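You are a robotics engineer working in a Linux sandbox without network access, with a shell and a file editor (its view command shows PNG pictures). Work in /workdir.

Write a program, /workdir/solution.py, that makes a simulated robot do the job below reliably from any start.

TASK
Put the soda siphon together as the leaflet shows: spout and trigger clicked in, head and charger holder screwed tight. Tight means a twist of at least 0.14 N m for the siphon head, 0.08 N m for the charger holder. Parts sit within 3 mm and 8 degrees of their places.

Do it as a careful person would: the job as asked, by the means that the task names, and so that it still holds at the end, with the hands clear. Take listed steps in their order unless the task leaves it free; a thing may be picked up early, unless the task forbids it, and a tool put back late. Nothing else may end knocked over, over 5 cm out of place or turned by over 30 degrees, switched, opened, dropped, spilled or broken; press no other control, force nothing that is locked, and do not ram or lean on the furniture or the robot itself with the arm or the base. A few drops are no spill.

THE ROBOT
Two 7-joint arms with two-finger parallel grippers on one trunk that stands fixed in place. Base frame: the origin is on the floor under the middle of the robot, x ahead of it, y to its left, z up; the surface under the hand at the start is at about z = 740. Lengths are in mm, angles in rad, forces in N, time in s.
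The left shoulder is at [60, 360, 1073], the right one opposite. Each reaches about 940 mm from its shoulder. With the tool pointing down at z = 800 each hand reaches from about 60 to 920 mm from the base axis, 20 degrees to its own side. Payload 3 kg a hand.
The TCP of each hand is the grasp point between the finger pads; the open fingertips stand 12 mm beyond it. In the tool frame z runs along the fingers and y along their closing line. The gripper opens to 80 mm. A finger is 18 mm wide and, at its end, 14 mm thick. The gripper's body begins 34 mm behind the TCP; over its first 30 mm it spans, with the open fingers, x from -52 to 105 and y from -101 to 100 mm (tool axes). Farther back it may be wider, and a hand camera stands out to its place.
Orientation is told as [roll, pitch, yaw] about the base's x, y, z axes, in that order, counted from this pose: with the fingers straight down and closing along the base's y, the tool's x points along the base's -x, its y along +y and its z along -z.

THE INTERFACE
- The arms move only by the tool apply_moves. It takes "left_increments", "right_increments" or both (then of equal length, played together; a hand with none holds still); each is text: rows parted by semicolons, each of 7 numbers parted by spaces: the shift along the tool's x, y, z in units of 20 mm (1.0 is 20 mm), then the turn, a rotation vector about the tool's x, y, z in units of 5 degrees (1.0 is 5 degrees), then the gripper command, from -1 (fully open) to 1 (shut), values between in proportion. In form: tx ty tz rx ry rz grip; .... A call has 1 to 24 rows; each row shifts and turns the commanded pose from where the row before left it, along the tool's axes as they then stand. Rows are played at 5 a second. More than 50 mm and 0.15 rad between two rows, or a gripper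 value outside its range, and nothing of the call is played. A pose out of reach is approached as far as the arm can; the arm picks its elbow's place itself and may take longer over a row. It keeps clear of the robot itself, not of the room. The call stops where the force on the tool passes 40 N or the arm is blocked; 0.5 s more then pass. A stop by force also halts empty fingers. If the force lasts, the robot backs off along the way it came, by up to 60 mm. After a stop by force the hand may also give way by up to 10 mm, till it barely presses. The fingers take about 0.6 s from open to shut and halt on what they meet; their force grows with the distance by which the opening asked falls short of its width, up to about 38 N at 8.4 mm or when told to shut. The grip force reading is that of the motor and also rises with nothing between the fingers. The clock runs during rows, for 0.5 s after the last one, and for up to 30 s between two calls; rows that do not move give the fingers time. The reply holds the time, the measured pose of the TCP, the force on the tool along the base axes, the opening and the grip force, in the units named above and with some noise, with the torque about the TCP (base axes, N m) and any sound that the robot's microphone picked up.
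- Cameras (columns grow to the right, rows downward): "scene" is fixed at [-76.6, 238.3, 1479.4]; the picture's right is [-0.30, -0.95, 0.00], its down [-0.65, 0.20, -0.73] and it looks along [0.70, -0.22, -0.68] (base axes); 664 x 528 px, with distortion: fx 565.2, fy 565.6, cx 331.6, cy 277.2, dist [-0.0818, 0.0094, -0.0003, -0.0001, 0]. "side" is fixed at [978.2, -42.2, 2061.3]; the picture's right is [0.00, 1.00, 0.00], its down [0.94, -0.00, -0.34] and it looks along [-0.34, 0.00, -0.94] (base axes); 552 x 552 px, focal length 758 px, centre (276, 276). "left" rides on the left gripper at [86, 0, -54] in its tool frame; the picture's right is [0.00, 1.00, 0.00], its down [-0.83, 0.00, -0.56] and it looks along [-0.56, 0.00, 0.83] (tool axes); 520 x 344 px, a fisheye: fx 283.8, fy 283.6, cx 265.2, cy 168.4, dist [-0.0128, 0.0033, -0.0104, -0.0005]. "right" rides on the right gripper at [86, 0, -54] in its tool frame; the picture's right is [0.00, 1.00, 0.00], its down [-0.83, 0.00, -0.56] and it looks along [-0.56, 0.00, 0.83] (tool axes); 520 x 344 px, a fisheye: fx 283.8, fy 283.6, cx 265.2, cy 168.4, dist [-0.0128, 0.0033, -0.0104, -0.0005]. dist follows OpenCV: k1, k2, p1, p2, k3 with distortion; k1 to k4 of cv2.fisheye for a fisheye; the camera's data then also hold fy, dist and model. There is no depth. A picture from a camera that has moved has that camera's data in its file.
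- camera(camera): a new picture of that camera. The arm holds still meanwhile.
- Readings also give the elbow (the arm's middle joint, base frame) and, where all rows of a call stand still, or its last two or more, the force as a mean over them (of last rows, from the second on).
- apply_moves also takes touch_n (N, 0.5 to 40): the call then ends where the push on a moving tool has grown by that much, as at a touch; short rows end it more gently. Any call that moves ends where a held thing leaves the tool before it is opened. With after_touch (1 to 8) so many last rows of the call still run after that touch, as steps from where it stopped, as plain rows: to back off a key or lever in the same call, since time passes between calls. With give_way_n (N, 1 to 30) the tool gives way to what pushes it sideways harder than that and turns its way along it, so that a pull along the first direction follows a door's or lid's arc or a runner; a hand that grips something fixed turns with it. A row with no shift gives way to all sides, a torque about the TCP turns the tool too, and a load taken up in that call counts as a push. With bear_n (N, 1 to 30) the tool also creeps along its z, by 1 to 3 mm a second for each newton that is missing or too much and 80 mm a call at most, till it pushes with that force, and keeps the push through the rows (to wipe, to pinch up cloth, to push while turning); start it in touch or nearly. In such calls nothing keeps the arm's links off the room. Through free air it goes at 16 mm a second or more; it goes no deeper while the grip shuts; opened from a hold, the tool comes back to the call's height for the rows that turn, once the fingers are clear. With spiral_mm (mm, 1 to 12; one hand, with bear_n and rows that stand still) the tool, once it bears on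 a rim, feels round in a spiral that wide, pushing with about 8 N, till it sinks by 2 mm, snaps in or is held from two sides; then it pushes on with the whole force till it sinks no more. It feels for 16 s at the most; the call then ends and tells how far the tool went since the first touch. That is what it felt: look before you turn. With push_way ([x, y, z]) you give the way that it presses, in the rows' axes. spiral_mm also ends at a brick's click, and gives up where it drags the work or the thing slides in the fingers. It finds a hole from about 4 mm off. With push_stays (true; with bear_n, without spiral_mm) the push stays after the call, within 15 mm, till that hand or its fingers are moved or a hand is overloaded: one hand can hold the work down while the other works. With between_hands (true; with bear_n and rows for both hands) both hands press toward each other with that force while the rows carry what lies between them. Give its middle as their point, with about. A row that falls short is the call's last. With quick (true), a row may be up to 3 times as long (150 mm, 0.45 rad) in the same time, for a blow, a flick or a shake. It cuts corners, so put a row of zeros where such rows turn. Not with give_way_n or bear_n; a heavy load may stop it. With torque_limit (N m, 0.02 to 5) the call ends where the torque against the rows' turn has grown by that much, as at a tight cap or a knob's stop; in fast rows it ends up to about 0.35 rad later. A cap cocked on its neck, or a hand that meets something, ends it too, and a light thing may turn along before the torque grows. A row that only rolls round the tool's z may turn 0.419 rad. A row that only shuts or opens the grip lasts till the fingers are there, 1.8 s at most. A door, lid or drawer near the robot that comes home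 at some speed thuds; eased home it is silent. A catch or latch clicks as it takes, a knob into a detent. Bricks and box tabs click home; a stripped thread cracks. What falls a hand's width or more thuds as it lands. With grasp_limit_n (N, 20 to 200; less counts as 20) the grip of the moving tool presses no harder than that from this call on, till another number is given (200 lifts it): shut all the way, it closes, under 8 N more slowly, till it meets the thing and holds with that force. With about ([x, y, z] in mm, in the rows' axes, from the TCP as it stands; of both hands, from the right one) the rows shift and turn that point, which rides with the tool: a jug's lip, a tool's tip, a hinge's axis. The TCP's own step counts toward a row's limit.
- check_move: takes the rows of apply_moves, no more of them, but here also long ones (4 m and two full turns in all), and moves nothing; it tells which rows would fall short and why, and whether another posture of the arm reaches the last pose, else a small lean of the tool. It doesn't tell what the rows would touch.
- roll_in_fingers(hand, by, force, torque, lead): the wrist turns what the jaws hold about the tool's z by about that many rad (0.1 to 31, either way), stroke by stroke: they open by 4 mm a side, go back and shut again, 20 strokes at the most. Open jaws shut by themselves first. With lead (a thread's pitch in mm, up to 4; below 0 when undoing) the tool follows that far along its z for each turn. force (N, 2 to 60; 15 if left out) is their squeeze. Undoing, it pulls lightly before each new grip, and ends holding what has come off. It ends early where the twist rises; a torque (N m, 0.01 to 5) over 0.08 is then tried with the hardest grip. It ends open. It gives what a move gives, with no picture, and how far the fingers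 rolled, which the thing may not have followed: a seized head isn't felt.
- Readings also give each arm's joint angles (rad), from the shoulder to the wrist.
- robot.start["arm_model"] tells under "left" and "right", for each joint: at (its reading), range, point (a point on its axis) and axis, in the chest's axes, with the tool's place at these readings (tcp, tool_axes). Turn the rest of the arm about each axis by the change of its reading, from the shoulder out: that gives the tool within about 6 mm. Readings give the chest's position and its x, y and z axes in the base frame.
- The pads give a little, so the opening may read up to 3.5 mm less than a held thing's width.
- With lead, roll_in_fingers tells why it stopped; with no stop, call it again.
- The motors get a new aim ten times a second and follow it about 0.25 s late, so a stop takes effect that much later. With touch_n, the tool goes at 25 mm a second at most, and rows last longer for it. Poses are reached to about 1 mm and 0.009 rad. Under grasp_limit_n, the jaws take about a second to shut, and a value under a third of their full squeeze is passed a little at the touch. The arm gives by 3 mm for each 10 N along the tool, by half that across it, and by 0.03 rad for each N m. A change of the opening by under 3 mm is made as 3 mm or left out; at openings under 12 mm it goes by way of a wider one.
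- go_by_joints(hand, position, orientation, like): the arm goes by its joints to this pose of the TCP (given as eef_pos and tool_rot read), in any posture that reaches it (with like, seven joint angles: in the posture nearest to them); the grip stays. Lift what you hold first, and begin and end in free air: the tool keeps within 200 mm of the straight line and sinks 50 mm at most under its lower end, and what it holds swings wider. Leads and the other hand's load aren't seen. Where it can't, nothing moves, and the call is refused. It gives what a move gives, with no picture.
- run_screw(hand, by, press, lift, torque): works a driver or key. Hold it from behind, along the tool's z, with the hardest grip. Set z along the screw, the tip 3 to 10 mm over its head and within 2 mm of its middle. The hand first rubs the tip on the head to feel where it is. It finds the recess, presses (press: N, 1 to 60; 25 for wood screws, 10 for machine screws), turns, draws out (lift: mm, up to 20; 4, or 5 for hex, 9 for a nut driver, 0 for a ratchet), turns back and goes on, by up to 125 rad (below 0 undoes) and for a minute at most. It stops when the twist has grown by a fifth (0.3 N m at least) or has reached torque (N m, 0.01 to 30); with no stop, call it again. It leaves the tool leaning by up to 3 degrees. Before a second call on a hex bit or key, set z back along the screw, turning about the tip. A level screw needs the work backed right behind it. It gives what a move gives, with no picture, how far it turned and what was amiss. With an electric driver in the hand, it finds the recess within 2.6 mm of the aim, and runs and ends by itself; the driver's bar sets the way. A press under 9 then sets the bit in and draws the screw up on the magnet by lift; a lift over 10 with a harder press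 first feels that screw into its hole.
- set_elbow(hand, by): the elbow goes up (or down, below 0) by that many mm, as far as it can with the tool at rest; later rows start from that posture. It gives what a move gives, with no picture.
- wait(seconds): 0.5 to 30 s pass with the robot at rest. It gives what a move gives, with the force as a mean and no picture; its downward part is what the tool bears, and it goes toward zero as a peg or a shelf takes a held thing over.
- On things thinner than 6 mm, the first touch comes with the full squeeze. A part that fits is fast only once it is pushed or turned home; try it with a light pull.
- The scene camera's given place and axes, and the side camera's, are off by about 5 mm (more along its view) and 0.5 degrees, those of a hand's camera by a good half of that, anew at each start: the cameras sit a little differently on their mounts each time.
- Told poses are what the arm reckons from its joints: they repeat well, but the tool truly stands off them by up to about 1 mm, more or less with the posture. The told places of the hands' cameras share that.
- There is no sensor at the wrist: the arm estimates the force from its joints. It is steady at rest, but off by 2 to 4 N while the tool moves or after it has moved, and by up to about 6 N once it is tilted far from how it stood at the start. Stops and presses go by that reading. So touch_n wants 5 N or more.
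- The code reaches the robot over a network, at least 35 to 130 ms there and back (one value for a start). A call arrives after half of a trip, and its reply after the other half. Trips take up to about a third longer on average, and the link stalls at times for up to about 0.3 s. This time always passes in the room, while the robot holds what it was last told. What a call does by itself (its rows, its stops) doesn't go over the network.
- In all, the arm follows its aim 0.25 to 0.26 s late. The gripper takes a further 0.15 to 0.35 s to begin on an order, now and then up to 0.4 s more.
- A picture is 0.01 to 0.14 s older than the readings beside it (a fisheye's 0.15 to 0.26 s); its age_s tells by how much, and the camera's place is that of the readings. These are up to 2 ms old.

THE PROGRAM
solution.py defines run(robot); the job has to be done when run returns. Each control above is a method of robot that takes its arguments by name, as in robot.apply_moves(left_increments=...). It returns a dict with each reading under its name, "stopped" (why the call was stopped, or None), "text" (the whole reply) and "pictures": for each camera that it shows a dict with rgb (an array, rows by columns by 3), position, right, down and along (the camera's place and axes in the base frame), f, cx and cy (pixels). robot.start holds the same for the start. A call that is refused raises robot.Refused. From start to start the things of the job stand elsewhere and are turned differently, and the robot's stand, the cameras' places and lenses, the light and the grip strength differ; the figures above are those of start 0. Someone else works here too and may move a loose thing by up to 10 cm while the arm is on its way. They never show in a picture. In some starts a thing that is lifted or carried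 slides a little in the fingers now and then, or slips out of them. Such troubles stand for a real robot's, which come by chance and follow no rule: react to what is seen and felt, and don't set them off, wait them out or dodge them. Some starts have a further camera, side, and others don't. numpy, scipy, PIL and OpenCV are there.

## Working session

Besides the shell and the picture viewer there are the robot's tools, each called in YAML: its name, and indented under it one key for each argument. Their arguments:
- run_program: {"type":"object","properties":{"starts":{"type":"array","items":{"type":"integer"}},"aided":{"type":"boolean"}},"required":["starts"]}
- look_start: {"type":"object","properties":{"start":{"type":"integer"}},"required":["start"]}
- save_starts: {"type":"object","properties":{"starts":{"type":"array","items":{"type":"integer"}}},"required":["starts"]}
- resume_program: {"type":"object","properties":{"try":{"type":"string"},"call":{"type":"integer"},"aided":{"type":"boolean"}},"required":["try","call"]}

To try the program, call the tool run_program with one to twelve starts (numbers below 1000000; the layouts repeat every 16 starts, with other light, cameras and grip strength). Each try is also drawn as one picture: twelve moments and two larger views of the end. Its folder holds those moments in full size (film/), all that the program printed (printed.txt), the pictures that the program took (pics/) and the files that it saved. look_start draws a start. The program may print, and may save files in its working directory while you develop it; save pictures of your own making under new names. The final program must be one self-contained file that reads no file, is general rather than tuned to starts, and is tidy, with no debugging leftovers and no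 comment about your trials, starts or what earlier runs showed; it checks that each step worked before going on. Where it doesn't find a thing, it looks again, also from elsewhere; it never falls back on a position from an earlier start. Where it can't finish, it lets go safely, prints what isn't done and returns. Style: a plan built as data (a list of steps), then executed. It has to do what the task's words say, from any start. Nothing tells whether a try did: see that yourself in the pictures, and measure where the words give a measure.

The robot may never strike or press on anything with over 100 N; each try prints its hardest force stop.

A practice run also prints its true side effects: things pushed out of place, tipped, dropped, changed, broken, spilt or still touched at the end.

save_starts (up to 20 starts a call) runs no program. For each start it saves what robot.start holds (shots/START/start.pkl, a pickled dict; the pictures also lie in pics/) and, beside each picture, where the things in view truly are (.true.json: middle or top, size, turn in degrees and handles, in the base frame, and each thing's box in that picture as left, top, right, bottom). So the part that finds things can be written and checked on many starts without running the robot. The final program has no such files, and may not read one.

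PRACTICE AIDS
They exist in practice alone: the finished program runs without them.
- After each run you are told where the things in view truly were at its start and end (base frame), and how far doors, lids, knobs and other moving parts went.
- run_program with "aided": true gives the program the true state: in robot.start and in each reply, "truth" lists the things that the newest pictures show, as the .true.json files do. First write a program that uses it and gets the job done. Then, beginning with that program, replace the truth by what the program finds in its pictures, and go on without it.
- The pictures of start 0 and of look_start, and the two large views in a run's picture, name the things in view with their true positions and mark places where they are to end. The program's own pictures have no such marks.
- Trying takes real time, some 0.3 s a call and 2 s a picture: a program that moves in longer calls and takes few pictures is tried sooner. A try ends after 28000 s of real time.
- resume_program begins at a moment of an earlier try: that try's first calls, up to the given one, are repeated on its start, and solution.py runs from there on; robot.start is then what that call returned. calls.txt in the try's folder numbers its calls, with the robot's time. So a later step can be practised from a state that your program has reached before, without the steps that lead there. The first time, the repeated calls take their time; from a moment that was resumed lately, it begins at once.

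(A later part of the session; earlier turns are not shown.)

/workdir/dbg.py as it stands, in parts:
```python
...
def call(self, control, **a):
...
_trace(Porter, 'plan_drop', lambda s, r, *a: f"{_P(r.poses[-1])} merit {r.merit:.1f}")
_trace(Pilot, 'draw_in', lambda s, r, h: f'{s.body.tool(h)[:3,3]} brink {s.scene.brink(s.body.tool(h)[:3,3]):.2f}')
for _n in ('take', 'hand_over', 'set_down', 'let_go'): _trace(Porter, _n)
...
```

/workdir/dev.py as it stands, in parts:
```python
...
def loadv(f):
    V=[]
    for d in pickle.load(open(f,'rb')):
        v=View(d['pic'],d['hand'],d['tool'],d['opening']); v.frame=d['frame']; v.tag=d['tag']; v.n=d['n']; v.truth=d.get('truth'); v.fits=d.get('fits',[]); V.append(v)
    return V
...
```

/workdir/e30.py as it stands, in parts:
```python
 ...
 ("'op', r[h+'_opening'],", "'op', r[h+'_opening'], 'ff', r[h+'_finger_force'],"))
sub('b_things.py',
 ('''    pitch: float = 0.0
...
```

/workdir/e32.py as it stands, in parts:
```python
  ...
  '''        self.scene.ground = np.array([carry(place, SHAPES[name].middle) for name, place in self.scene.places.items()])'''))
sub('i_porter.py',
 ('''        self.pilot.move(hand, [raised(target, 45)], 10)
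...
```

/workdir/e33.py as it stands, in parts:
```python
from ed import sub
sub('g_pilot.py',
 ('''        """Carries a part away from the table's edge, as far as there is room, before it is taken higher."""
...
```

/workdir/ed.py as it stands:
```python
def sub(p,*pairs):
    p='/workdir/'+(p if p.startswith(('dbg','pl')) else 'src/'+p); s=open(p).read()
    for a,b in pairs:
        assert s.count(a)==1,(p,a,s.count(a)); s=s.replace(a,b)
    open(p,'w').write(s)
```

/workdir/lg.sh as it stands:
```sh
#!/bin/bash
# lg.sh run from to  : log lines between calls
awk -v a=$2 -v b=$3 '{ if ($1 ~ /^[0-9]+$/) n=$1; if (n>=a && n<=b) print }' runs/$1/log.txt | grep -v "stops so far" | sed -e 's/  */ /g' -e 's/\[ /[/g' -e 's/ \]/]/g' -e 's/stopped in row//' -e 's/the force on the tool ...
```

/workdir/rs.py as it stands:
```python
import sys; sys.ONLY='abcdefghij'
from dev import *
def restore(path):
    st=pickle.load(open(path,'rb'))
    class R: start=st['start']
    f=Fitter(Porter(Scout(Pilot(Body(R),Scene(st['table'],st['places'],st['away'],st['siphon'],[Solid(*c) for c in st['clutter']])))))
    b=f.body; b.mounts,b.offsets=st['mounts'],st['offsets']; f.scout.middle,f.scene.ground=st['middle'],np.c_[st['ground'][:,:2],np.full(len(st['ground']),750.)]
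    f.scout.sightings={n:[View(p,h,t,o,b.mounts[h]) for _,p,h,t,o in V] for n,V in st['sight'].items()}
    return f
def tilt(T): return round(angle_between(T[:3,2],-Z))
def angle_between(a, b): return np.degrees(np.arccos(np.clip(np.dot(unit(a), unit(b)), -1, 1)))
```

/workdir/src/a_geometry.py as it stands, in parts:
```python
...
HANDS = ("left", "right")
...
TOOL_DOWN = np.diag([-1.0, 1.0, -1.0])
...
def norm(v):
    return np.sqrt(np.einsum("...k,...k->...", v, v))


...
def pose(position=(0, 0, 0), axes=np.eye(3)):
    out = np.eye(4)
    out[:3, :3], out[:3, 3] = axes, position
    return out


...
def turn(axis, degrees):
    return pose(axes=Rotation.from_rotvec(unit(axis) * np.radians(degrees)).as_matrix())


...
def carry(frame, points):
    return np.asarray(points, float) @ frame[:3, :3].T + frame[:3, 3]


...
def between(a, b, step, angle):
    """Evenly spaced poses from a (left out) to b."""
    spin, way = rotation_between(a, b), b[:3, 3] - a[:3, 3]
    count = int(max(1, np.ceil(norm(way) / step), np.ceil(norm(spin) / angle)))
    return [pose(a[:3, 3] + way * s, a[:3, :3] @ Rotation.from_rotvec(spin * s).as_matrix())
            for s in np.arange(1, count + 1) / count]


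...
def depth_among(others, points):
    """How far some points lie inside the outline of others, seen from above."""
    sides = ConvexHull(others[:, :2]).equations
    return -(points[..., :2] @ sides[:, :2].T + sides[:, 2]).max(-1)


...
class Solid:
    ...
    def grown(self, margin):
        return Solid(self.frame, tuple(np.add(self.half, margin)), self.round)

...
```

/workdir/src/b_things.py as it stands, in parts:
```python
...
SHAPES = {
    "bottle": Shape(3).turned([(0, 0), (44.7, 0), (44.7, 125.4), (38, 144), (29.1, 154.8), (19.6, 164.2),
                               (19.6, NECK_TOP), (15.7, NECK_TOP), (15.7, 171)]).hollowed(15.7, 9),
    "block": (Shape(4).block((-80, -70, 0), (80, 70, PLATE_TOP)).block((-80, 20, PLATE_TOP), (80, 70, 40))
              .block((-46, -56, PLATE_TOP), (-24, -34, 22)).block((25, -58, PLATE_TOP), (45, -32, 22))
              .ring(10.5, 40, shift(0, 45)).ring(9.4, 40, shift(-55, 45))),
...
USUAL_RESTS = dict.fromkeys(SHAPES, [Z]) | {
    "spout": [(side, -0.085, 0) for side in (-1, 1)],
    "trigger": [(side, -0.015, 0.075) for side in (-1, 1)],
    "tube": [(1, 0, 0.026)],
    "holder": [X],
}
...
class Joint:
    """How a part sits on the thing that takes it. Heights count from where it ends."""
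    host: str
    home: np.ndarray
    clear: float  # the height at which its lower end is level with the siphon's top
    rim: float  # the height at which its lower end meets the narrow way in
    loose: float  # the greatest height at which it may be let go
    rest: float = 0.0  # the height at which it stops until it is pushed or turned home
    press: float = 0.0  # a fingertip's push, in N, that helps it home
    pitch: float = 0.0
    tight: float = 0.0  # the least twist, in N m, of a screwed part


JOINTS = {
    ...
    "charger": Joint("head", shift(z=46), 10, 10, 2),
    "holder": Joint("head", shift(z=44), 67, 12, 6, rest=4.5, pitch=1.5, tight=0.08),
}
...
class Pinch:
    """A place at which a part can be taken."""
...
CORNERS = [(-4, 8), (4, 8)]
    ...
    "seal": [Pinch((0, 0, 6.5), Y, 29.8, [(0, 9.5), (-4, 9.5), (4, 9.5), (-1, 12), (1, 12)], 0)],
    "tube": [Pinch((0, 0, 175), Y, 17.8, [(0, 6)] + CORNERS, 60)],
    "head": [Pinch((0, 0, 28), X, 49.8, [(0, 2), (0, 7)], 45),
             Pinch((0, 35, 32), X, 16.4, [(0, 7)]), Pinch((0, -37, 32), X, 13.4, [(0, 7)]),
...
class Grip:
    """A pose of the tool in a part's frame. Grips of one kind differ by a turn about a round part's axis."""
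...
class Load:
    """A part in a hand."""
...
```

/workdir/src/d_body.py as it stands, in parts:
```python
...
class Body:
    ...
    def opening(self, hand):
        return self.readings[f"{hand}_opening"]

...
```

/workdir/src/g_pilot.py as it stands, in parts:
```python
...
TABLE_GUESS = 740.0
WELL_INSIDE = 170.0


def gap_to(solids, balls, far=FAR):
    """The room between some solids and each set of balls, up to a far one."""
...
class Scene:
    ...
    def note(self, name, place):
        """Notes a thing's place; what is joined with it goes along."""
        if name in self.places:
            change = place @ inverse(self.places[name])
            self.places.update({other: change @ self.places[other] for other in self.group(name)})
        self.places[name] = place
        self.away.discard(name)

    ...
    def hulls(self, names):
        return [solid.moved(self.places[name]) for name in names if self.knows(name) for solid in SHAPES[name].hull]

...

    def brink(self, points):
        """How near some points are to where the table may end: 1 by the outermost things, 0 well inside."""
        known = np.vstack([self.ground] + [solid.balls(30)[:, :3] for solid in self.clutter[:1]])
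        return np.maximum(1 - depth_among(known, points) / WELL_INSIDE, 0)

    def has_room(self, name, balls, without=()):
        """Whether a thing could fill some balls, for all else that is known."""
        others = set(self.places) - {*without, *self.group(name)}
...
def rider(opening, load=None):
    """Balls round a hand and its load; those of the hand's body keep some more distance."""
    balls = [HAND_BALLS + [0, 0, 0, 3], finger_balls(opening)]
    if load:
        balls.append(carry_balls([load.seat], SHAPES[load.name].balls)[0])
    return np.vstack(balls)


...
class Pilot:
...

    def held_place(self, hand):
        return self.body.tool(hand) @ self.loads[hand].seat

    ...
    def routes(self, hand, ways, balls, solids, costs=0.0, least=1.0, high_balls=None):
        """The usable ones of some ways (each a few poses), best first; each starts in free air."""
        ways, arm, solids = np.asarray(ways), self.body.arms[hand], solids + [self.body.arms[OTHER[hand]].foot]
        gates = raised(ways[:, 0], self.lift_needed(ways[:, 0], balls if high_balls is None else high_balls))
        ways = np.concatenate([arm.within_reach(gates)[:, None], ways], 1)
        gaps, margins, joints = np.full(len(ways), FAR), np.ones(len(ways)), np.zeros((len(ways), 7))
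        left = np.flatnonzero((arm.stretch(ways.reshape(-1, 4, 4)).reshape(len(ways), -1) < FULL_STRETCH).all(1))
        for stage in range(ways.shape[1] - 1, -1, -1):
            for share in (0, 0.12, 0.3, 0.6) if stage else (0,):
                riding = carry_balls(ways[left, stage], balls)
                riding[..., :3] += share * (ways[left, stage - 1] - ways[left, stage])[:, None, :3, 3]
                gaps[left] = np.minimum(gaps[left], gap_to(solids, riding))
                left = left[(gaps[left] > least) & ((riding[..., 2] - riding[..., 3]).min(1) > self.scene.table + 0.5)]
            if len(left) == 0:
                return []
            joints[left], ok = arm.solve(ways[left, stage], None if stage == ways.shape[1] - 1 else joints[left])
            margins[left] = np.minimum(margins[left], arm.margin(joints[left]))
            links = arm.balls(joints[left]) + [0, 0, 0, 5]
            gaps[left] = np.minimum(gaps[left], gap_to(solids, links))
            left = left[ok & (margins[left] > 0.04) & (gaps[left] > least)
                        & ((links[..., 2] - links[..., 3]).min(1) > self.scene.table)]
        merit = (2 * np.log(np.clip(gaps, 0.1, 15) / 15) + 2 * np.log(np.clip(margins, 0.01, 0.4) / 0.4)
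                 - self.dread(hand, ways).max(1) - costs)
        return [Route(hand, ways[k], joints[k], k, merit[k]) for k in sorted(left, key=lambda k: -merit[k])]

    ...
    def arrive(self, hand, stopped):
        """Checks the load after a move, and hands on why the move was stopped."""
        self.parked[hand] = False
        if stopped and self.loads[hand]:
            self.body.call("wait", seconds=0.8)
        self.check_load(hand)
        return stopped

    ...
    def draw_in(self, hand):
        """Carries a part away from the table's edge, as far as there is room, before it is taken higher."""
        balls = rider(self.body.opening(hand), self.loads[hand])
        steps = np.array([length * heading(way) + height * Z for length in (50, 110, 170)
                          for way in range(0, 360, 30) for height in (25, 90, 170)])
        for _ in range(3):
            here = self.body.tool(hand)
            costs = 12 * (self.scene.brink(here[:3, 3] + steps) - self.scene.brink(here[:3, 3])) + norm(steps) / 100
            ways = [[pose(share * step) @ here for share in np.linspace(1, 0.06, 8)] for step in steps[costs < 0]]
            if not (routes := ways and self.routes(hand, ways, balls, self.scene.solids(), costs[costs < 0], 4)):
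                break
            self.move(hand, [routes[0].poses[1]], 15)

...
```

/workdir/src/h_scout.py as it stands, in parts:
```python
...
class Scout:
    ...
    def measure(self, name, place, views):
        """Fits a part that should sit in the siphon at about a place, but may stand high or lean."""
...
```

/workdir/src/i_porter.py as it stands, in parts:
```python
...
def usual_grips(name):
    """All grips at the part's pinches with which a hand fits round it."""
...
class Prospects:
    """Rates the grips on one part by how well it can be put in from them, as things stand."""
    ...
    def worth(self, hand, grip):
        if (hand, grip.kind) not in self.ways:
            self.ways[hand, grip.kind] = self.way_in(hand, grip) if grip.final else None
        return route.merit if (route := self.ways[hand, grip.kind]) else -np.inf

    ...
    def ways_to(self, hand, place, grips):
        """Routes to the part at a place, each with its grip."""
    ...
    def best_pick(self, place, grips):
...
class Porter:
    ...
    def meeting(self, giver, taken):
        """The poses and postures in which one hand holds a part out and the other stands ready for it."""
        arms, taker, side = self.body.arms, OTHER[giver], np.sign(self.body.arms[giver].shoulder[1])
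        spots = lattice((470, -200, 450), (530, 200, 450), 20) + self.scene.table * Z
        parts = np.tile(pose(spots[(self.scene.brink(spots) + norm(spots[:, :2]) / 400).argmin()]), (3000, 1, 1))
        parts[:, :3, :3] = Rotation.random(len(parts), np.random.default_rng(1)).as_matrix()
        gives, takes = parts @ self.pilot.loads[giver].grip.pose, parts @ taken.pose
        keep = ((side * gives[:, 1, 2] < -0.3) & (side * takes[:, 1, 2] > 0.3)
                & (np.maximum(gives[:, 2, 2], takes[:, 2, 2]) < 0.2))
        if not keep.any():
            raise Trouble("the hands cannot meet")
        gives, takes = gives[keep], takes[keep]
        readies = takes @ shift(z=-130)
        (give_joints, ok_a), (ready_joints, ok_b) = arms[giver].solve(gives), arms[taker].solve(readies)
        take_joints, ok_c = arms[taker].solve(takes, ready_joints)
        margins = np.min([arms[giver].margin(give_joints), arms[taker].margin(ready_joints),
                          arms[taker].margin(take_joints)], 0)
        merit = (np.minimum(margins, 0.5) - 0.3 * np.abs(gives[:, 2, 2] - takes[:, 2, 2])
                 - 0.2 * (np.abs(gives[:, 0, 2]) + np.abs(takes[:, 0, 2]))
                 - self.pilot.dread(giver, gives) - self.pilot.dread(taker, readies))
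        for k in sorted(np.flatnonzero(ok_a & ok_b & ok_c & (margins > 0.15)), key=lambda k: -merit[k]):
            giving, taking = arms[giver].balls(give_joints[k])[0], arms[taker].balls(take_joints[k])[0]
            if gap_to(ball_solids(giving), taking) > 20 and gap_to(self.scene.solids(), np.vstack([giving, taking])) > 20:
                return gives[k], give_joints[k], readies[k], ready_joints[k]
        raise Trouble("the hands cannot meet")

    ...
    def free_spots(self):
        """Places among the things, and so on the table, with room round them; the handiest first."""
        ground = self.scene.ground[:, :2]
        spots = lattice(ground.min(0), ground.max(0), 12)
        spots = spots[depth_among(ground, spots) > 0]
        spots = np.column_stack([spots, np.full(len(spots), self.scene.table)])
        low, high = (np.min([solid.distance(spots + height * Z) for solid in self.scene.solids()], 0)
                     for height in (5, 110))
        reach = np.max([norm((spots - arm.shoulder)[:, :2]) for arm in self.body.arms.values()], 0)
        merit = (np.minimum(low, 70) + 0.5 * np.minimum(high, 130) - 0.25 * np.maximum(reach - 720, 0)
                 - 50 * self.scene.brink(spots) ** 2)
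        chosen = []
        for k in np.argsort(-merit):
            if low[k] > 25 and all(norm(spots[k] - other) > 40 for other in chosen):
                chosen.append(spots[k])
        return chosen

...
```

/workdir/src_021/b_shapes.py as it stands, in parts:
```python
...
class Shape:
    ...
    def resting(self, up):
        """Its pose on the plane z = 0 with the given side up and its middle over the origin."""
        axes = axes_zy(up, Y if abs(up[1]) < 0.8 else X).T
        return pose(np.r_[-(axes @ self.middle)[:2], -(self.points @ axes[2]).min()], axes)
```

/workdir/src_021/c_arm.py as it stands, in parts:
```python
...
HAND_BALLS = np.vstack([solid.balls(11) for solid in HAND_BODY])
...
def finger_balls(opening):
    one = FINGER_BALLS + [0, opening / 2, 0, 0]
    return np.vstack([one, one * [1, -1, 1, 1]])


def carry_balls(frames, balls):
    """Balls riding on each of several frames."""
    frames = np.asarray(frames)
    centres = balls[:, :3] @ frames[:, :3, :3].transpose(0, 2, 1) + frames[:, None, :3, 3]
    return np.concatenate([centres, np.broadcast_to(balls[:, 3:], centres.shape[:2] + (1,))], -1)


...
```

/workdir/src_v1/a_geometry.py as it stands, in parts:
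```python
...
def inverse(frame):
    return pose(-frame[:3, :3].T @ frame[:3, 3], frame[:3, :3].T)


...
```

```bash
cd /workdir && ./lg.sh 024_start32 470 561 110 | grep "T \(bottle\|head\|spout\)" | tail -9; cat > g32.py <<'E'
from rs import *
f=restore('runs/024_start32/state515.pkl')
def T(p,r): return pose(p,Rotation.from_euler('xyz',r,degrees=True).as_matrix()@TOOL_DOWN)
P=[T((338.9,52.9,803.3),(0.1,45.1,147.1)),T((377.2,27.3,757.5),(0.1,45,147.6)),T((377.2,27.5,803.1),(0,45,147.2)),T((421,2.9,892.4),(0,44.9,147.1)),T((420.4,1.7,1098.6),(0,44.7,147.5)),None,
 T((399.9,25,1100),(0,45,145.8)),T((399.9,25,803.2),(0,45,145.8)),T((437.8,-1.4,757.2),(0.6,44.9,146)),T((438.3,-1.4,802.3),(0,45.2,145.7)),T((388.8,-1.6,827.4),(0.1,45.2,145.8)),T((388.7,-1.7,1103.6),(0.1,45.2,145.7))]
for a,b in zip(P,P[1:]):
    if a is None or b is None: print(); continue
    W=np.array(between(a,b,2,1)); B=carry_balls(W,np.vstack([HAND_BALLS,finger_balls(43)]))
    print(b[:3,3],{n:round(float(gap_to(f.scene.hulls([n]),B,60).min()),1) for n in ('bottle','head','spout','trigger','charger')})
E
python3 g32.py
```

```text
 T spout [433.0, -60.0, 950.0] 172.0 0 [935.0, 965.0]
 T bottle [428.0, -110.0, 830.0] -175.0 0 [740.0, 920.0]
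 T head [427.0, -112.0, 933.0] 169.0 0 [905.0, 961.0]
 T spout [438.0, -59.0, 950.0] 168.0 0 [935.0, 965.0]
[377.2  27.3 757.5] {'bottle': 60.0, 'head': 60.0, 'spout': 60.0, 'trigger': 60.0, 'charger': 60.0}
[377.2  27.5 803.1] {'bottle': 60.0, 'head': 60.0, 'spout': 54.2, 'trigger': 60.0, 'charger': 60.0}
[421.    2.9 892.4] {'bottle': 33.9, 'head': 50.3, 'spout': 24.4, 'trigger': 60.0, 'charger': 60.0}
[ 420.4    1.7 1098.6] {'bottle': 34.2, 'head': 36.2, 'spout': 16.0, 'trigger': 60.0, 'charger': 60.0}


[399.9  25.  803.2] {'bottle': 60.0, 'head': 60.0, 'spout': 31.2, 'trigger': 60.0, 'charger': 60.0}
[437.8  -1.4 757.2] {'bottle': 21.3, 'head': 60.0, 'spout': 42.3, 'trigger': 60.0, 'charger': 60.0}
[438.3  -1.4 802.3] {'bottle': 20.9, 'head': 43.1, 'spout': 19.2, 'trigger': 60.0, 'charger': 60.0}
[388.8  -1.6 827.4] {'bottle': 22.3, 'head': 36.9, 'spout': 12.1, 'trigger': 60.0, 'charger': 60.0}
[ 388.7   -1.7 1103.6] {'bottle': 41.3, 'head': 39.8, 'spout': 18.7, 'trigger': 60.0, 'charger': 60.0}
```

```bash
cd /workdir && ./lg.sh 024_start45 95 140 170 | grep -v "T \(bottle\|sleeve\|tube\|block\|spout\|trigger\|head\|holder\|charger\)\|look\|wa1" | sed -e 's/ Mz.*op/ op/' -e 's/ q7 [-0-9.]*//' | head -50; echo ......; grep -n "!!\|= plan_\|= any_pick\|= spot" runs/024_start47/log.txt | sed -n 14,26p | cut -c1-170
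```

```text
95 t158 ap4 r [613.9 -77. 973.] [-1.8 -45.7 136.7] F [-0.4, 0.9, -0.7] op 44.0 ff 0.1 
 track bottle 0.59 mid [583.2 -45. 830.] [583.2 -45. 740.] z[0.0, 0.0, 1.0] yaw0.0 moved [0.1 0.1 0.] [0. 0. 0.]
 track sleeve 0.75 mid [583.1 -45. 883.4] [584. -45.8 851.9] z[-0.03, 0.03, 1.0] yaw135.4 moved [0.9 -0.8 0.9] [-0.2 2.2 0.]
 = misfit sleeve 0.9 mm high, 1.2 mm aside and 2 degrees askew
==== put the seal into the neck (after call 99)
> insert seal
>> plan_pick
>>> any_pick seal
 = any_pick seal right tilt 15 merit -3.4 w29.8 firm True at [-0.9 3.4 9.] cpu5
 = plan_pick seal right tilt 15 merit -3.4 -inf w29.8 final False firm True cpu7
>> take seal
100 t169 ap3 l [631.1 132.9 997.6] [-0.1 -43.6 -105.] F [-0.4, 0.1, -1.2] op 80.0 ff 0.0 
101 t171 ap6 l [631. 133.1 1111.5] [-0.1 -43.6 -104.8] F [-0.7, -1.2, -1.9] op 80.0 ff 0.0 
102 t173 go1 l [298.5 519.4 1253.7] [-0.1 -0.4 0.2] F [0.9, 0.1, -1.5] op 80.0 ff 0.2 
103 t175 ap6 r [613.7 -77.6 1115.9] [-1.7 -45.4 136.5] F [-0.4, 0.4, -1.0] op 44.0 ff 0.2 
104 t181 go1 r [782.1 -142.8 1088.] [0. 15.2 -74.8] F [-0.4, 0.7, 1.2] op 44.0 ff 0.1 
105 t183 ap11 r [787.6 -141.6 820.8] [0. 14.8 -75.2] F [0.7, -0.1, 1.1] op 44.0 ff 0.1 
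>>> confirm seal right
 = confirm [783.6 -126.2 740.] z[0.0, 0.0, 1.0] yaw0.0 cpu0
108 t187 ap5 touch=10 r [784.9 -130.3 772.9] [-0.1 15.1 -74.9] F [0.7, -0.1, 0.9] op 44.0 ff 0.1 
109 t188 ap1 r [784.8 -128.9 775.] [-0.1 15.1 -74.9] F [-0.8, 0.4, 0.6] op 44.0 ff 0.2 
110 t189 ap1 r [784.8 -129.4 773.3] [-0.1 15.1 -74.9] F [-1.5, 0.0, 0.4] op 44.0 ff 0.0 
111 t191 ap6 touch=7 r [783.2 -125.1 757.6] [-0.1 15.1 -74.9] F [0.6, 0.0, 1.1] op 44.0 ff 0.0 
112 t193 ap1 grasp=20 r [783.2 -125.1 757.7] [0.4 15.2 -74.7] F [-0.3, 0.7, 0.4] op 27.0 ff 15.2 
 T seal [784.0, -126.0, 745.0] 113.0 0 [740.0, 749.0]
113 t194 ap5 r [783.2 -125.2 801.1] [-0.3 15. -75.5] F [0.1, 0.1, -0.5] op 27.0 ff 15.3 
 T seal [783.0, -126.0, 788.0] 113.0 1 [783.0, 793.0]
>>> draw_in right
 = draw_in [783.2 -125.2 801.1] brink 0.00 cpu0
>> set_down right
>>> plan_drop right
 = plan_drop [450.8 -27.1 757.7] z[0.18, -0.18, -0.97] yaw-45.0 merit -6.3 cpu7
114 t205 ap12 r [775.8 -128.3 1092.] [0.1 15. -75.3] F [0.1, 0.2, 0.1] op 16.0 ff 0.2 STOP  12 (right hand): the held thing left the tool; the commanded 
 | heard: thud, thud
 T seal [775.0, -130.0, 757.0] 149.0 32 [742.0, 772.0]
 T seal [918.0, -90.0, 744.0] 54.0 180 [740.0, 749.0]
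!! set_down the seal slipped out of the right hand
> recover
>> withdraw
116 t208 ap1 r [775.8 -128.2 1092.] [0.1 15. -75.3] F [0.0, 0.2, 0.0] op 80.0 ff 0.0 
117 t210 go1 r [688.3 -63. 1087.5] [0.2 9.3 -37.2] F [0.6, 0.9, 0.4] op 80.0 ff 0.0 
120 t213 go1 r [689.4 -157.5 1088.5] [0. 22.4 18.1] F [0.2, 1.6, -0.5] op 80.0 ff 0.0 
123 t216 go1 r [592.6 -188.7 1087.8] [0.2 -1. 17.6] F [0.9, 0.3, 1.2] op 80.0 ff 0.0 
126 t220 go1 r [743.5 -234.8 1087.5] [0. 9. 72.9] F [-0.9, -0.3, -0.2] op 80.0 ff 0.1 
129 t223 go1 r [824.4 -181.2 1088.3] [0. 14. 137.8] F [0.7, -1.6, 0.6] op 80.0 ff 0.0 
> spot seal 220
 = spot [918.3 -90.3 739.8] z[0.0, 0.0, 1.0] yaw0.0 cpu1
> insert seal
>> plan_pick
>>> any_pick seal
......
246:!! draw_in the tube slipped out of the right hand
265:   = spot [779.4  42.1 739.4] z[0.0, 0.0, 1.0] yaw-178.8 cpu6
266:   = spot [660.3  13.2 744.8] z[-0.84, -0.54, 0.03] yaw33.0 cpu10
270:   = any_pick tube left tilt 13 merit -4.7 w16.0 firm False at [ -0.5   0.3 119.3] cpu10
271:   = plan_pick tube left tilt 13 merit -4.7 -inf w16.0 final False firm False cpu10
293:   = plan_drop [ 589.4 -103.3  756.1] z[-0.16, -0.16, -0.97] yaw43.9 merit -21.8 cpu5
327:   = spot [779.3  42.  739.5] z[0.0, 0.0, 1.0] yaw-178.8 cpu7
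328:   = spot [673.5 -22.7 744.4] z[-0.72, -0.69, 0.03] yaw43.9 cpu13
331:   = any_pick tube left tilt 1 merit -4.1 w16.0 firm False at [ 1.8 -0.5 60.1] cpu8
332:   = plan_pick tube left tilt 1 merit -4.1 -inf w16.0 final False firm False cpu8
353:   = plan_drop [633.4 -80.7 757. ] z[0.01, -0.0, -1.0] yaw162.2 merit -24.7 cpu4
384:   = spot [779.3  42.  739.5] z[0.0, 0.0, 1.0] yaw-178.8 cpu6
385:   = spot [693.8 -95.1 744.3] z[-0.94, 0.34, 0.03] yaw-20.0 cpu14
```

```bash
cd /workdir && ls runs/024_start47/*.pkl; grep "= plan_pick\|= plan_drop\|= spot\|!!" runs/024_start47/log.txt | grep -v "779\." | sed -n 20,36p | cut -c1-150; cat > t47.py <<'E'
from rs import *
import re
p=max(glob.glob('runs/024_start47/state1*.pkl'),key=lambda x:int(re.search(r'state(\d+)',x)[1])); print(p)
f=restore(p)
rest=SHAPES['tube'].resting(USUAL_RESTS['tube'][0])
G=usual_grips('tube'); print(len(G), sorted({(g.kind,g.final,round(angle_between(g.pose[:3,2],-Z))) for g in G}))
def lay(o,zdir):
    best=min(range(0,360),key=lambda y:angle_between((turn(Z,y)@rest)[:3,2],zdir)); P=turn(Z,best)@rest; P[:2,3]=o[:2]; P[2,3]+=f.scene.table; return P
pr=Prospects(f.pilot,'tube')
for o,z in (((660.3,13.2),(-0.84,-0.54,0.03)),((673.5,-22.7),(-0.72,-0.69,0.03)),((693.8,-95.1),(-0.94,0.34,0.03))):
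    P=lay(np.array(o),z); f.scene.places['tube']=P
    print('knob',carry(P,(0,0,175)))
    for h in HANDS:
        W=list(pr.ways_to(h,P,G)); print(h,len(W),[(g.kind,tilt(r.poses[-1]),round(r.merit,1),round(pr.worth(h,g),1)) for r,g in W[:8]])
    print(pr.best_pick(P,G).merit)
print({k:v and round(v.merit,1) for k,v in pr.ways.items()})
E
python3 t47.py
```

```text
runs/024_start47/data.pkl
runs/024_start47/state101.pkl
runs/024_start47/state136.pkl
runs/024_start47/state298.pkl
runs/024_start47/state63.pkl
   = spot [693.8 -95.1 744.3] z[-0.94, 0.34, 0.03] yaw-20.0 cpu14
   = plan_pick tube left tilt 4 merit -4.2 -inf w16.0 final False firm False cpu10
   = plan_drop [657.  -68.4 757. ] z[-0.07, -0.02, -1.0] yaw-164.1 merit -19.7 cpu9
   = spot [739.3 -46.5 744.7] z[-0.96, -0.27, 0.03] yaw15.7 cpu16
   = plan_pick tube left tilt 16 merit -2.8 -inf w17.8 final False firm True cpu22
!! plan_drop there is no place to set the tube down
!! plan_drop there is no place to set the tube down
!! plan_drop there is no place to set the tube down
!! plan_drop there is no place to set the tube down
!! plan_drop there is no place to set the tube down
!! plan_drop there is no place to set the tube down
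!! plan_drop there is no place to set the tube down
!! plan_drop there is no place to set the tube down
!! plan_drop there is no place to set the tube down
!! plan_drop there is no place to set the tube down
!! plan_drop there is no place to set the tube down
!! plan_drop there is no place to set the tube down
runs/024_start47/state136.pkl
1224 [(0, False, 105), (1, False, 90), (2, False, 75), (3, True, 60), (4, True, 45), (5, True, 30), (6, True, 15), (7, True, 0), (8, True, 15), (9, True, 30), (10, True, 45), (11, True, 60), (12, False, 75), (13, False, 90), (14, False, 105), (15, False, 120), (16, False, 135), (17, False, 105), (18, False, 90), (19, False, 75), (20, True, 60), (21, True, 45), (22, True, 30), (23, True, 15), (24, True, 0), (25, True, 15), (26, True, 30), (27, True, 45), (28, True, 60), (29, False, 75), (30, False, 90), (31, False, 105), (32, False, 120), (33, False, 135), (34, False, 105), (35, False, 90), (36, False, 75), (37, True, 60), (38, True, 45), (39, True, 30), (40, True, 15), (41, True, 0), (42, True, 15), (43, True, 30), (44, True, 45), (45, True, 60), (46, False, 75), (47, False, 90), (48, False, 105), (49, False, 120), (50, False, 135)]
knob [513.58 -82.08 749.29]
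left 0 []
right 0 []
-inf
knob [ 547.66 -144.22  749.29]
left 0 []
right 0 []
-inf
knob [529.41 -35.27 749.29]
left 0 []
right 0 []
-inf
{}
```

```bash
cd /workdir && cat > e34.py <<'E'
from ed import sub
sub('b_things.py',
 ('''    tight: float = 0.0  # the least twist, in N m, of a screwed part
''','''    tight: float = 0.0  # the least twist, in N m, of a screwed part
    covers: str = None  # a part that stands loose under it, and may have come to lean
'''),
 ('pitch=1.5, tight=0.08)','pitch=1.5, tight=0.08, covers="charger")'),
 ('''    "tube": [Pinch((0, 0, 175), Y, 17.8, [(0, 6)] + CORNERS, 60)],
''','''    "tube": [Pinch((0, 0, 175), Y, 17.8, [(0, 6)] + CORNERS, 60),
             *(Pinch((0, 0, z), Y, 9, [(0, 8)]) for z in (75, 100, 125))],
'''))
sub('g_pilot.py',
 ('''    def brink(self, points):
        """How near some points are to where the table may end: 1 by the outermost things, 0 well inside."""
        known = np.vstack([self.ground] + [solid.balls(30)[:, :3] for solid in self.clutter[:1]])
        return np.maximum(1 - depth_among(known, points) / WELL_INSIDE, 0)

''',''),
 ('''    def held_place(self''','''    def brink(self, points):
        """How near some points are to where a falling part would be lost: 1 at that border, 0 well inside it."""
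        table = np.vstack([self.scene.ground] + [solid.balls(30)[:, :3] for solid in self.scene.clutter[:1]])
        reach = np.min([norm((points - arm.shoulder)[..., :2]) for arm in self.body.arms.values()], 0)
        return np.maximum(1 - np.minimum(depth_among(table, points), TABLE_REACH - reach) / WELL_INSIDE, 0)

    def held_place(self'''),
 ('WELL_INSIDE = 170.0\n','TABLE_REACH, WELL_INSIDE = 860.0, 170.0\n'),
 ('''            for share in (0, 0.12, 0.3, 0.6) if stage else (0,):
''','''            for share in {0: (0,), 1: np.linspace(0, 0.9, 9) ** 1.5}.get(stage, (0, 0.12, 0.3, 0.6)):
'''),
 ('''            self.body.call("wait", seconds=0.8)
''','''            self.body.call("wait", seconds=2.0 if "left the tool" in stopped else 0.8)
'''),
 ('''        """Carries a part away from the table's edge, as far as there is room, before it is taken higher."""
        balls = rider(self.body.opening(hand), self.loads[hand])
''','''        """Carries a part away from the brink, as far as there is room, before it is taken higher."""
        balls = rider(self.body.opening(hand), self.loads[hand])
        solids = self.scene.solids() + [solid.grown(8) for solid in self.scene.hulls(self.scene.siphon)]
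'''),
 ('12 * (self.scene.brink(here[:3, 3] + steps) - self.scene.brink(here[:3, 3]))','12 * (self.brink(here[:3, 3] + steps) - self.brink(here[:3, 3]))'),
 ('''            if not (routes := ways and self.routes(hand, ways, balls, self.scene.solids(), costs[costs < 0], 4)):
                break
''','''            routes = ways and self.routes(hand, ways, balls, solids, costs[costs < 0], 4)
            if not routes or routes[0].merit < 0:
                break
'''))
sub('i_porter.py',
 ('self.scene.brink(spots) + norm','self.pilot.brink(spots) + norm'),
 ('50 * self.scene.brink(spots)','50 * self.pilot.brink(spots)'))
sub('dbg.py',('s.scene.brink','s.brink'))
E
python3 e34.py; sed -i 's/f.scene.brink/f.pilot.brink/g' di1.py; python3 t47.py | tail -13; sed -n '/def resting/,/^$/p' src/b_shapes.py
cat > c32.py <<'E'
from rs import *
f=restore('runs/024_start32/state515.pkl')
V=loadv('runs/024_start32/data.pkl'); V=[v for v in V if v.n>560]
for a,b in zip(V,V[1:]):
    if b.n-a.n==2 and a.hand!=b.hand:
        f.body.tool=lambda h:{a.hand:a.tool,b.hand:b.tool}[h]; f.body.opening=lambda h:{a.hand:a.opening,b.hand:b.opening}[h]
        H=[p for n,p in a.fits if n=='holder']; hd=[p for n,p in a.fits if n=='head']
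        if not H: continue
        f.scene.note('head',hd[0]); f.pilot.loads={a.hand:Load('holder',Grip(inverse(H[0])@a.tool,29.6)),b.hand:None}
        r=f.scout.measure('charger',f.scene.places['charger'],[a,b]); T=[t for t in b.truth if t['name']=='soda charger']
        print(a.n,a.hand,round(r.score,2),carry(r.place,(0,0,32.5)),round(angle_between(r.place[:3,2],Z)),'aside',(carry(r.place,(0,0,54))-carry(f.scene.places['charger'],(0,0,54))),T and (T[0]['centre'],T[0]['tilt']))
E
python3 c32.py
```

```text
knob [513.58 -82.08 749.29]
left 6 [(61, 16, np.float64(-0.8), -inf), (74, 16, np.float64(-0.8), -inf), (65, 16, np.float64(-1.2), -inf), (86, 16, np.float64(-1.5), -inf), (77, 16, np.float64(-1.5), -inf), (87, 31, np.float64(-1.6), -inf)]
right 6 [(61, 16, np.float64(-0.8), -inf), (74, 16, np.float64(-0.8), -inf), (65, 16, np.float64(-1.2), -inf), (87, 31, np.float64(-1.6), -inf), (77, 16, np.float64(-2.4), -inf), (86, 16, np.float64(-2.4), -inf)]
-10.32919679306067
knob [ 547.66 -144.22  749.29]
left 13 [(73, 1, np.float64(-0.4), -inf), (66, 1, np.float64(-0.4), -inf), (74, 16, np.float64(-1.1), -inf), (87, 31, np.float64(-1.6), -inf), (86, 16, np.float64(-1.7), -inf), (77, 16, np.float64(-1.7), -inf), (55, 1, np.float64(-2.6), -inf), (60, 1, np.float64(-2.6), -inf)]
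right 11 [(74, 16, np.float64(-1.1), -inf), (87, 31, np.float64(-1.6), -inf), (86, 16, np.float64(-1.7), -inf), (77, 16, np.float64(-2.6), -inf), (55, 1, np.float64(-5.1), -inf), (78, 1, np.float64(-5.3), -inf), (85, 1, np.float64(-5.5), -inf), (66, 1, np.float64(-6.0), -inf)]
-9.864302662091948
knob [529.41 -35.27 749.29]
left 5 [(60, 1, np.float64(-0.1), -inf), (74, 16, np.float64(-0.8), -inf), (61, 16, np.float64(-1.3), -inf), (77, 16, np.float64(-1.6), -inf), (66, 1, np.float64(-2.4), -inf)]
right 5 [(74, 16, np.float64(-0.8), -inf), (61, 16, np.float64(-1.3), -inf), (77, 16, np.float64(-1.6), -inf), (87, 31, np.float64(-1.6), -inf), (60, 1, np.float64(-2.4), -inf)]
-9.579196793060664
{('left', 61): None, ('left', 74): None, ('left', 65): None, ('left', 86): None, ('left', 77): None, ('left', 87): None, ('right', 61): None, ('right', 74): None, ('right', 65): None, ('right', 87): None, ('right', 77): None, ('right', 86): None, ('right', 7): np.float64(-4.3), ('right', 24): np.float64(-3.0), ('right', 6): np.float64(-3.5), ('right', 8): np.float64(-3.5), ('right', 41): np.float64(-3.0), ('right', 23): np.float64(-3.0), ('right', 25): np.float64(-3.3), ('right', 5): np.float64(-3.8), ('right', 9): np.float64(-3.8), ('right', 40): np.float64(-3.3), ('right', 42): np.float64(-3.0), ('right', 22): np.float64(-3.1), ('right', 26): np.float64(-3.6), ('right', 4): np.float64(-3.9), ('right', 10): np.float64(-3.9), ('right', 39): np.float64(-3.6), ('right', 43): np.float64(-3.1), ('right', 21): np.float64(-3.5), ('right', 27): np.float64(-3.8), ('right', 3): np.float64(-4.2), ('right', 11): np.float64(-4.2), ('right', 38): np.float64(-3.8), ('right', 44): np.float64(-3.5), ('right', 20): np.float64(-3.9), ('right', 28): np.float64(-3.9), ('left', 7): np.float64(-4.3), ('left',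 24): np.float64(-3.0), ('left', 6): np.float64(-3.5), ('left', 8): np.float64(-3.5), ('left', 41): np.float64(-3.0), ('left', 23): np.float64(-3.0), ('left', 25): np.float64(-3.3), ('left', 5): np.float64(-3.8), ('left', 9): np.float64(-3.8), ('left', 40): np.float64(-3.3), ('left', 42): np.float64(-3.0), ('left', 22): np.float64(-3.1), ('left', 26): np.float64(-3.6), ('left', 4): np.float64(-3.9), ('left', 10): np.float64(-3.9), ('left', 39): np.float64(-3.6), ('left', 43): np.float64(-3.1), ('left', 21): np.float64(-3.5), ('left', 27): np.float64(-3.8), ('left', 3): np.float64(-4.2), ('left', 11): np.float64(-4.2), ('left', 38): np.float64(-3.8), ('left', 44): np.float64(-3.5), ('left', 20): np.float64(-3.9), ('left', 28): np.float64(-3.9), ('left', 73): None, ('left', 66): None, ('left', 55): None, ('left', 60): None, ('right', 55): None, ('right', 78): None, ('right', 85): None, ('right', 66): None, ('right', 60): None}
    def resting(self, up):
        """Its pose on the plane z = 0 with the given side up and its middle over the origin."""
        axes = axes_zy(up, Y if abs(up[1]) < 0.8 else X).T
        return pose(np.r_[-(axes @ self.middle)[:2], -(self.points @ axes[2]).min()], axes)
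567 right 0.64 [ 433.74 -105.31  983.29] 16 aside [ 9.52  8.56 -0.53] ([432.0, -105.0, 983.0], 14)
587 right 0.64 [ 434.05 -106.6   984.7 ] 14 aside [11.43  6.83  1.03] ([434.0, -107.0, 983.0], 15)
646 right 0.7 [ 433.97 -107.7   984.34] 14 aside [11.44  4.53  0.83] ([434.0, -107.0, 983.0], 15)
667 right 0.69 [ 434.62 -106.7   985.05] 16 aside [9.56 6.78 1.57] ([434.0, -107.0, 983.0], 15)
687 right 0.68 [ 433.22 -106.4   984.26] 14 aside [9.56 8.21 1.14] ([433.0, -106.0, 983.0], 14)
745 left 0.48 [ 430.81 -104.42  983.8 ] 3 aside [4.62 4.24 0.81] ([431.0, -105.0, 983.0], 14)
766 left 0.64 [427.4  -95.11 979.53] 20 aside [ 2.29 20.68 -4.67] ([432.0, -105.0, 983.0], 15)
788 left 0.66 [ 432.01 -104.87  983.53] 15 aside [ 9.71  7.67 -0.48] ([432.0, -105.0, 983.0], 15)
846 left 0.63 [ 430.81 -105.21  983.31] 16 aside [ 5.49  8.99 -0.91] ([432.0, -105.0, 983.0], 15)
868 left 0.79 [ 431.79 -104.11  983.51] 14 aside [ 8.44  8.76 -0.58] ([432.0, -105.0, 983.0], 15)
890 left 0.67 [ 431.31 -103.98  983.84] 15 aside [ 7.89  9.15 -0.41] ([432.0, -105.0, 983.0], 15)
```

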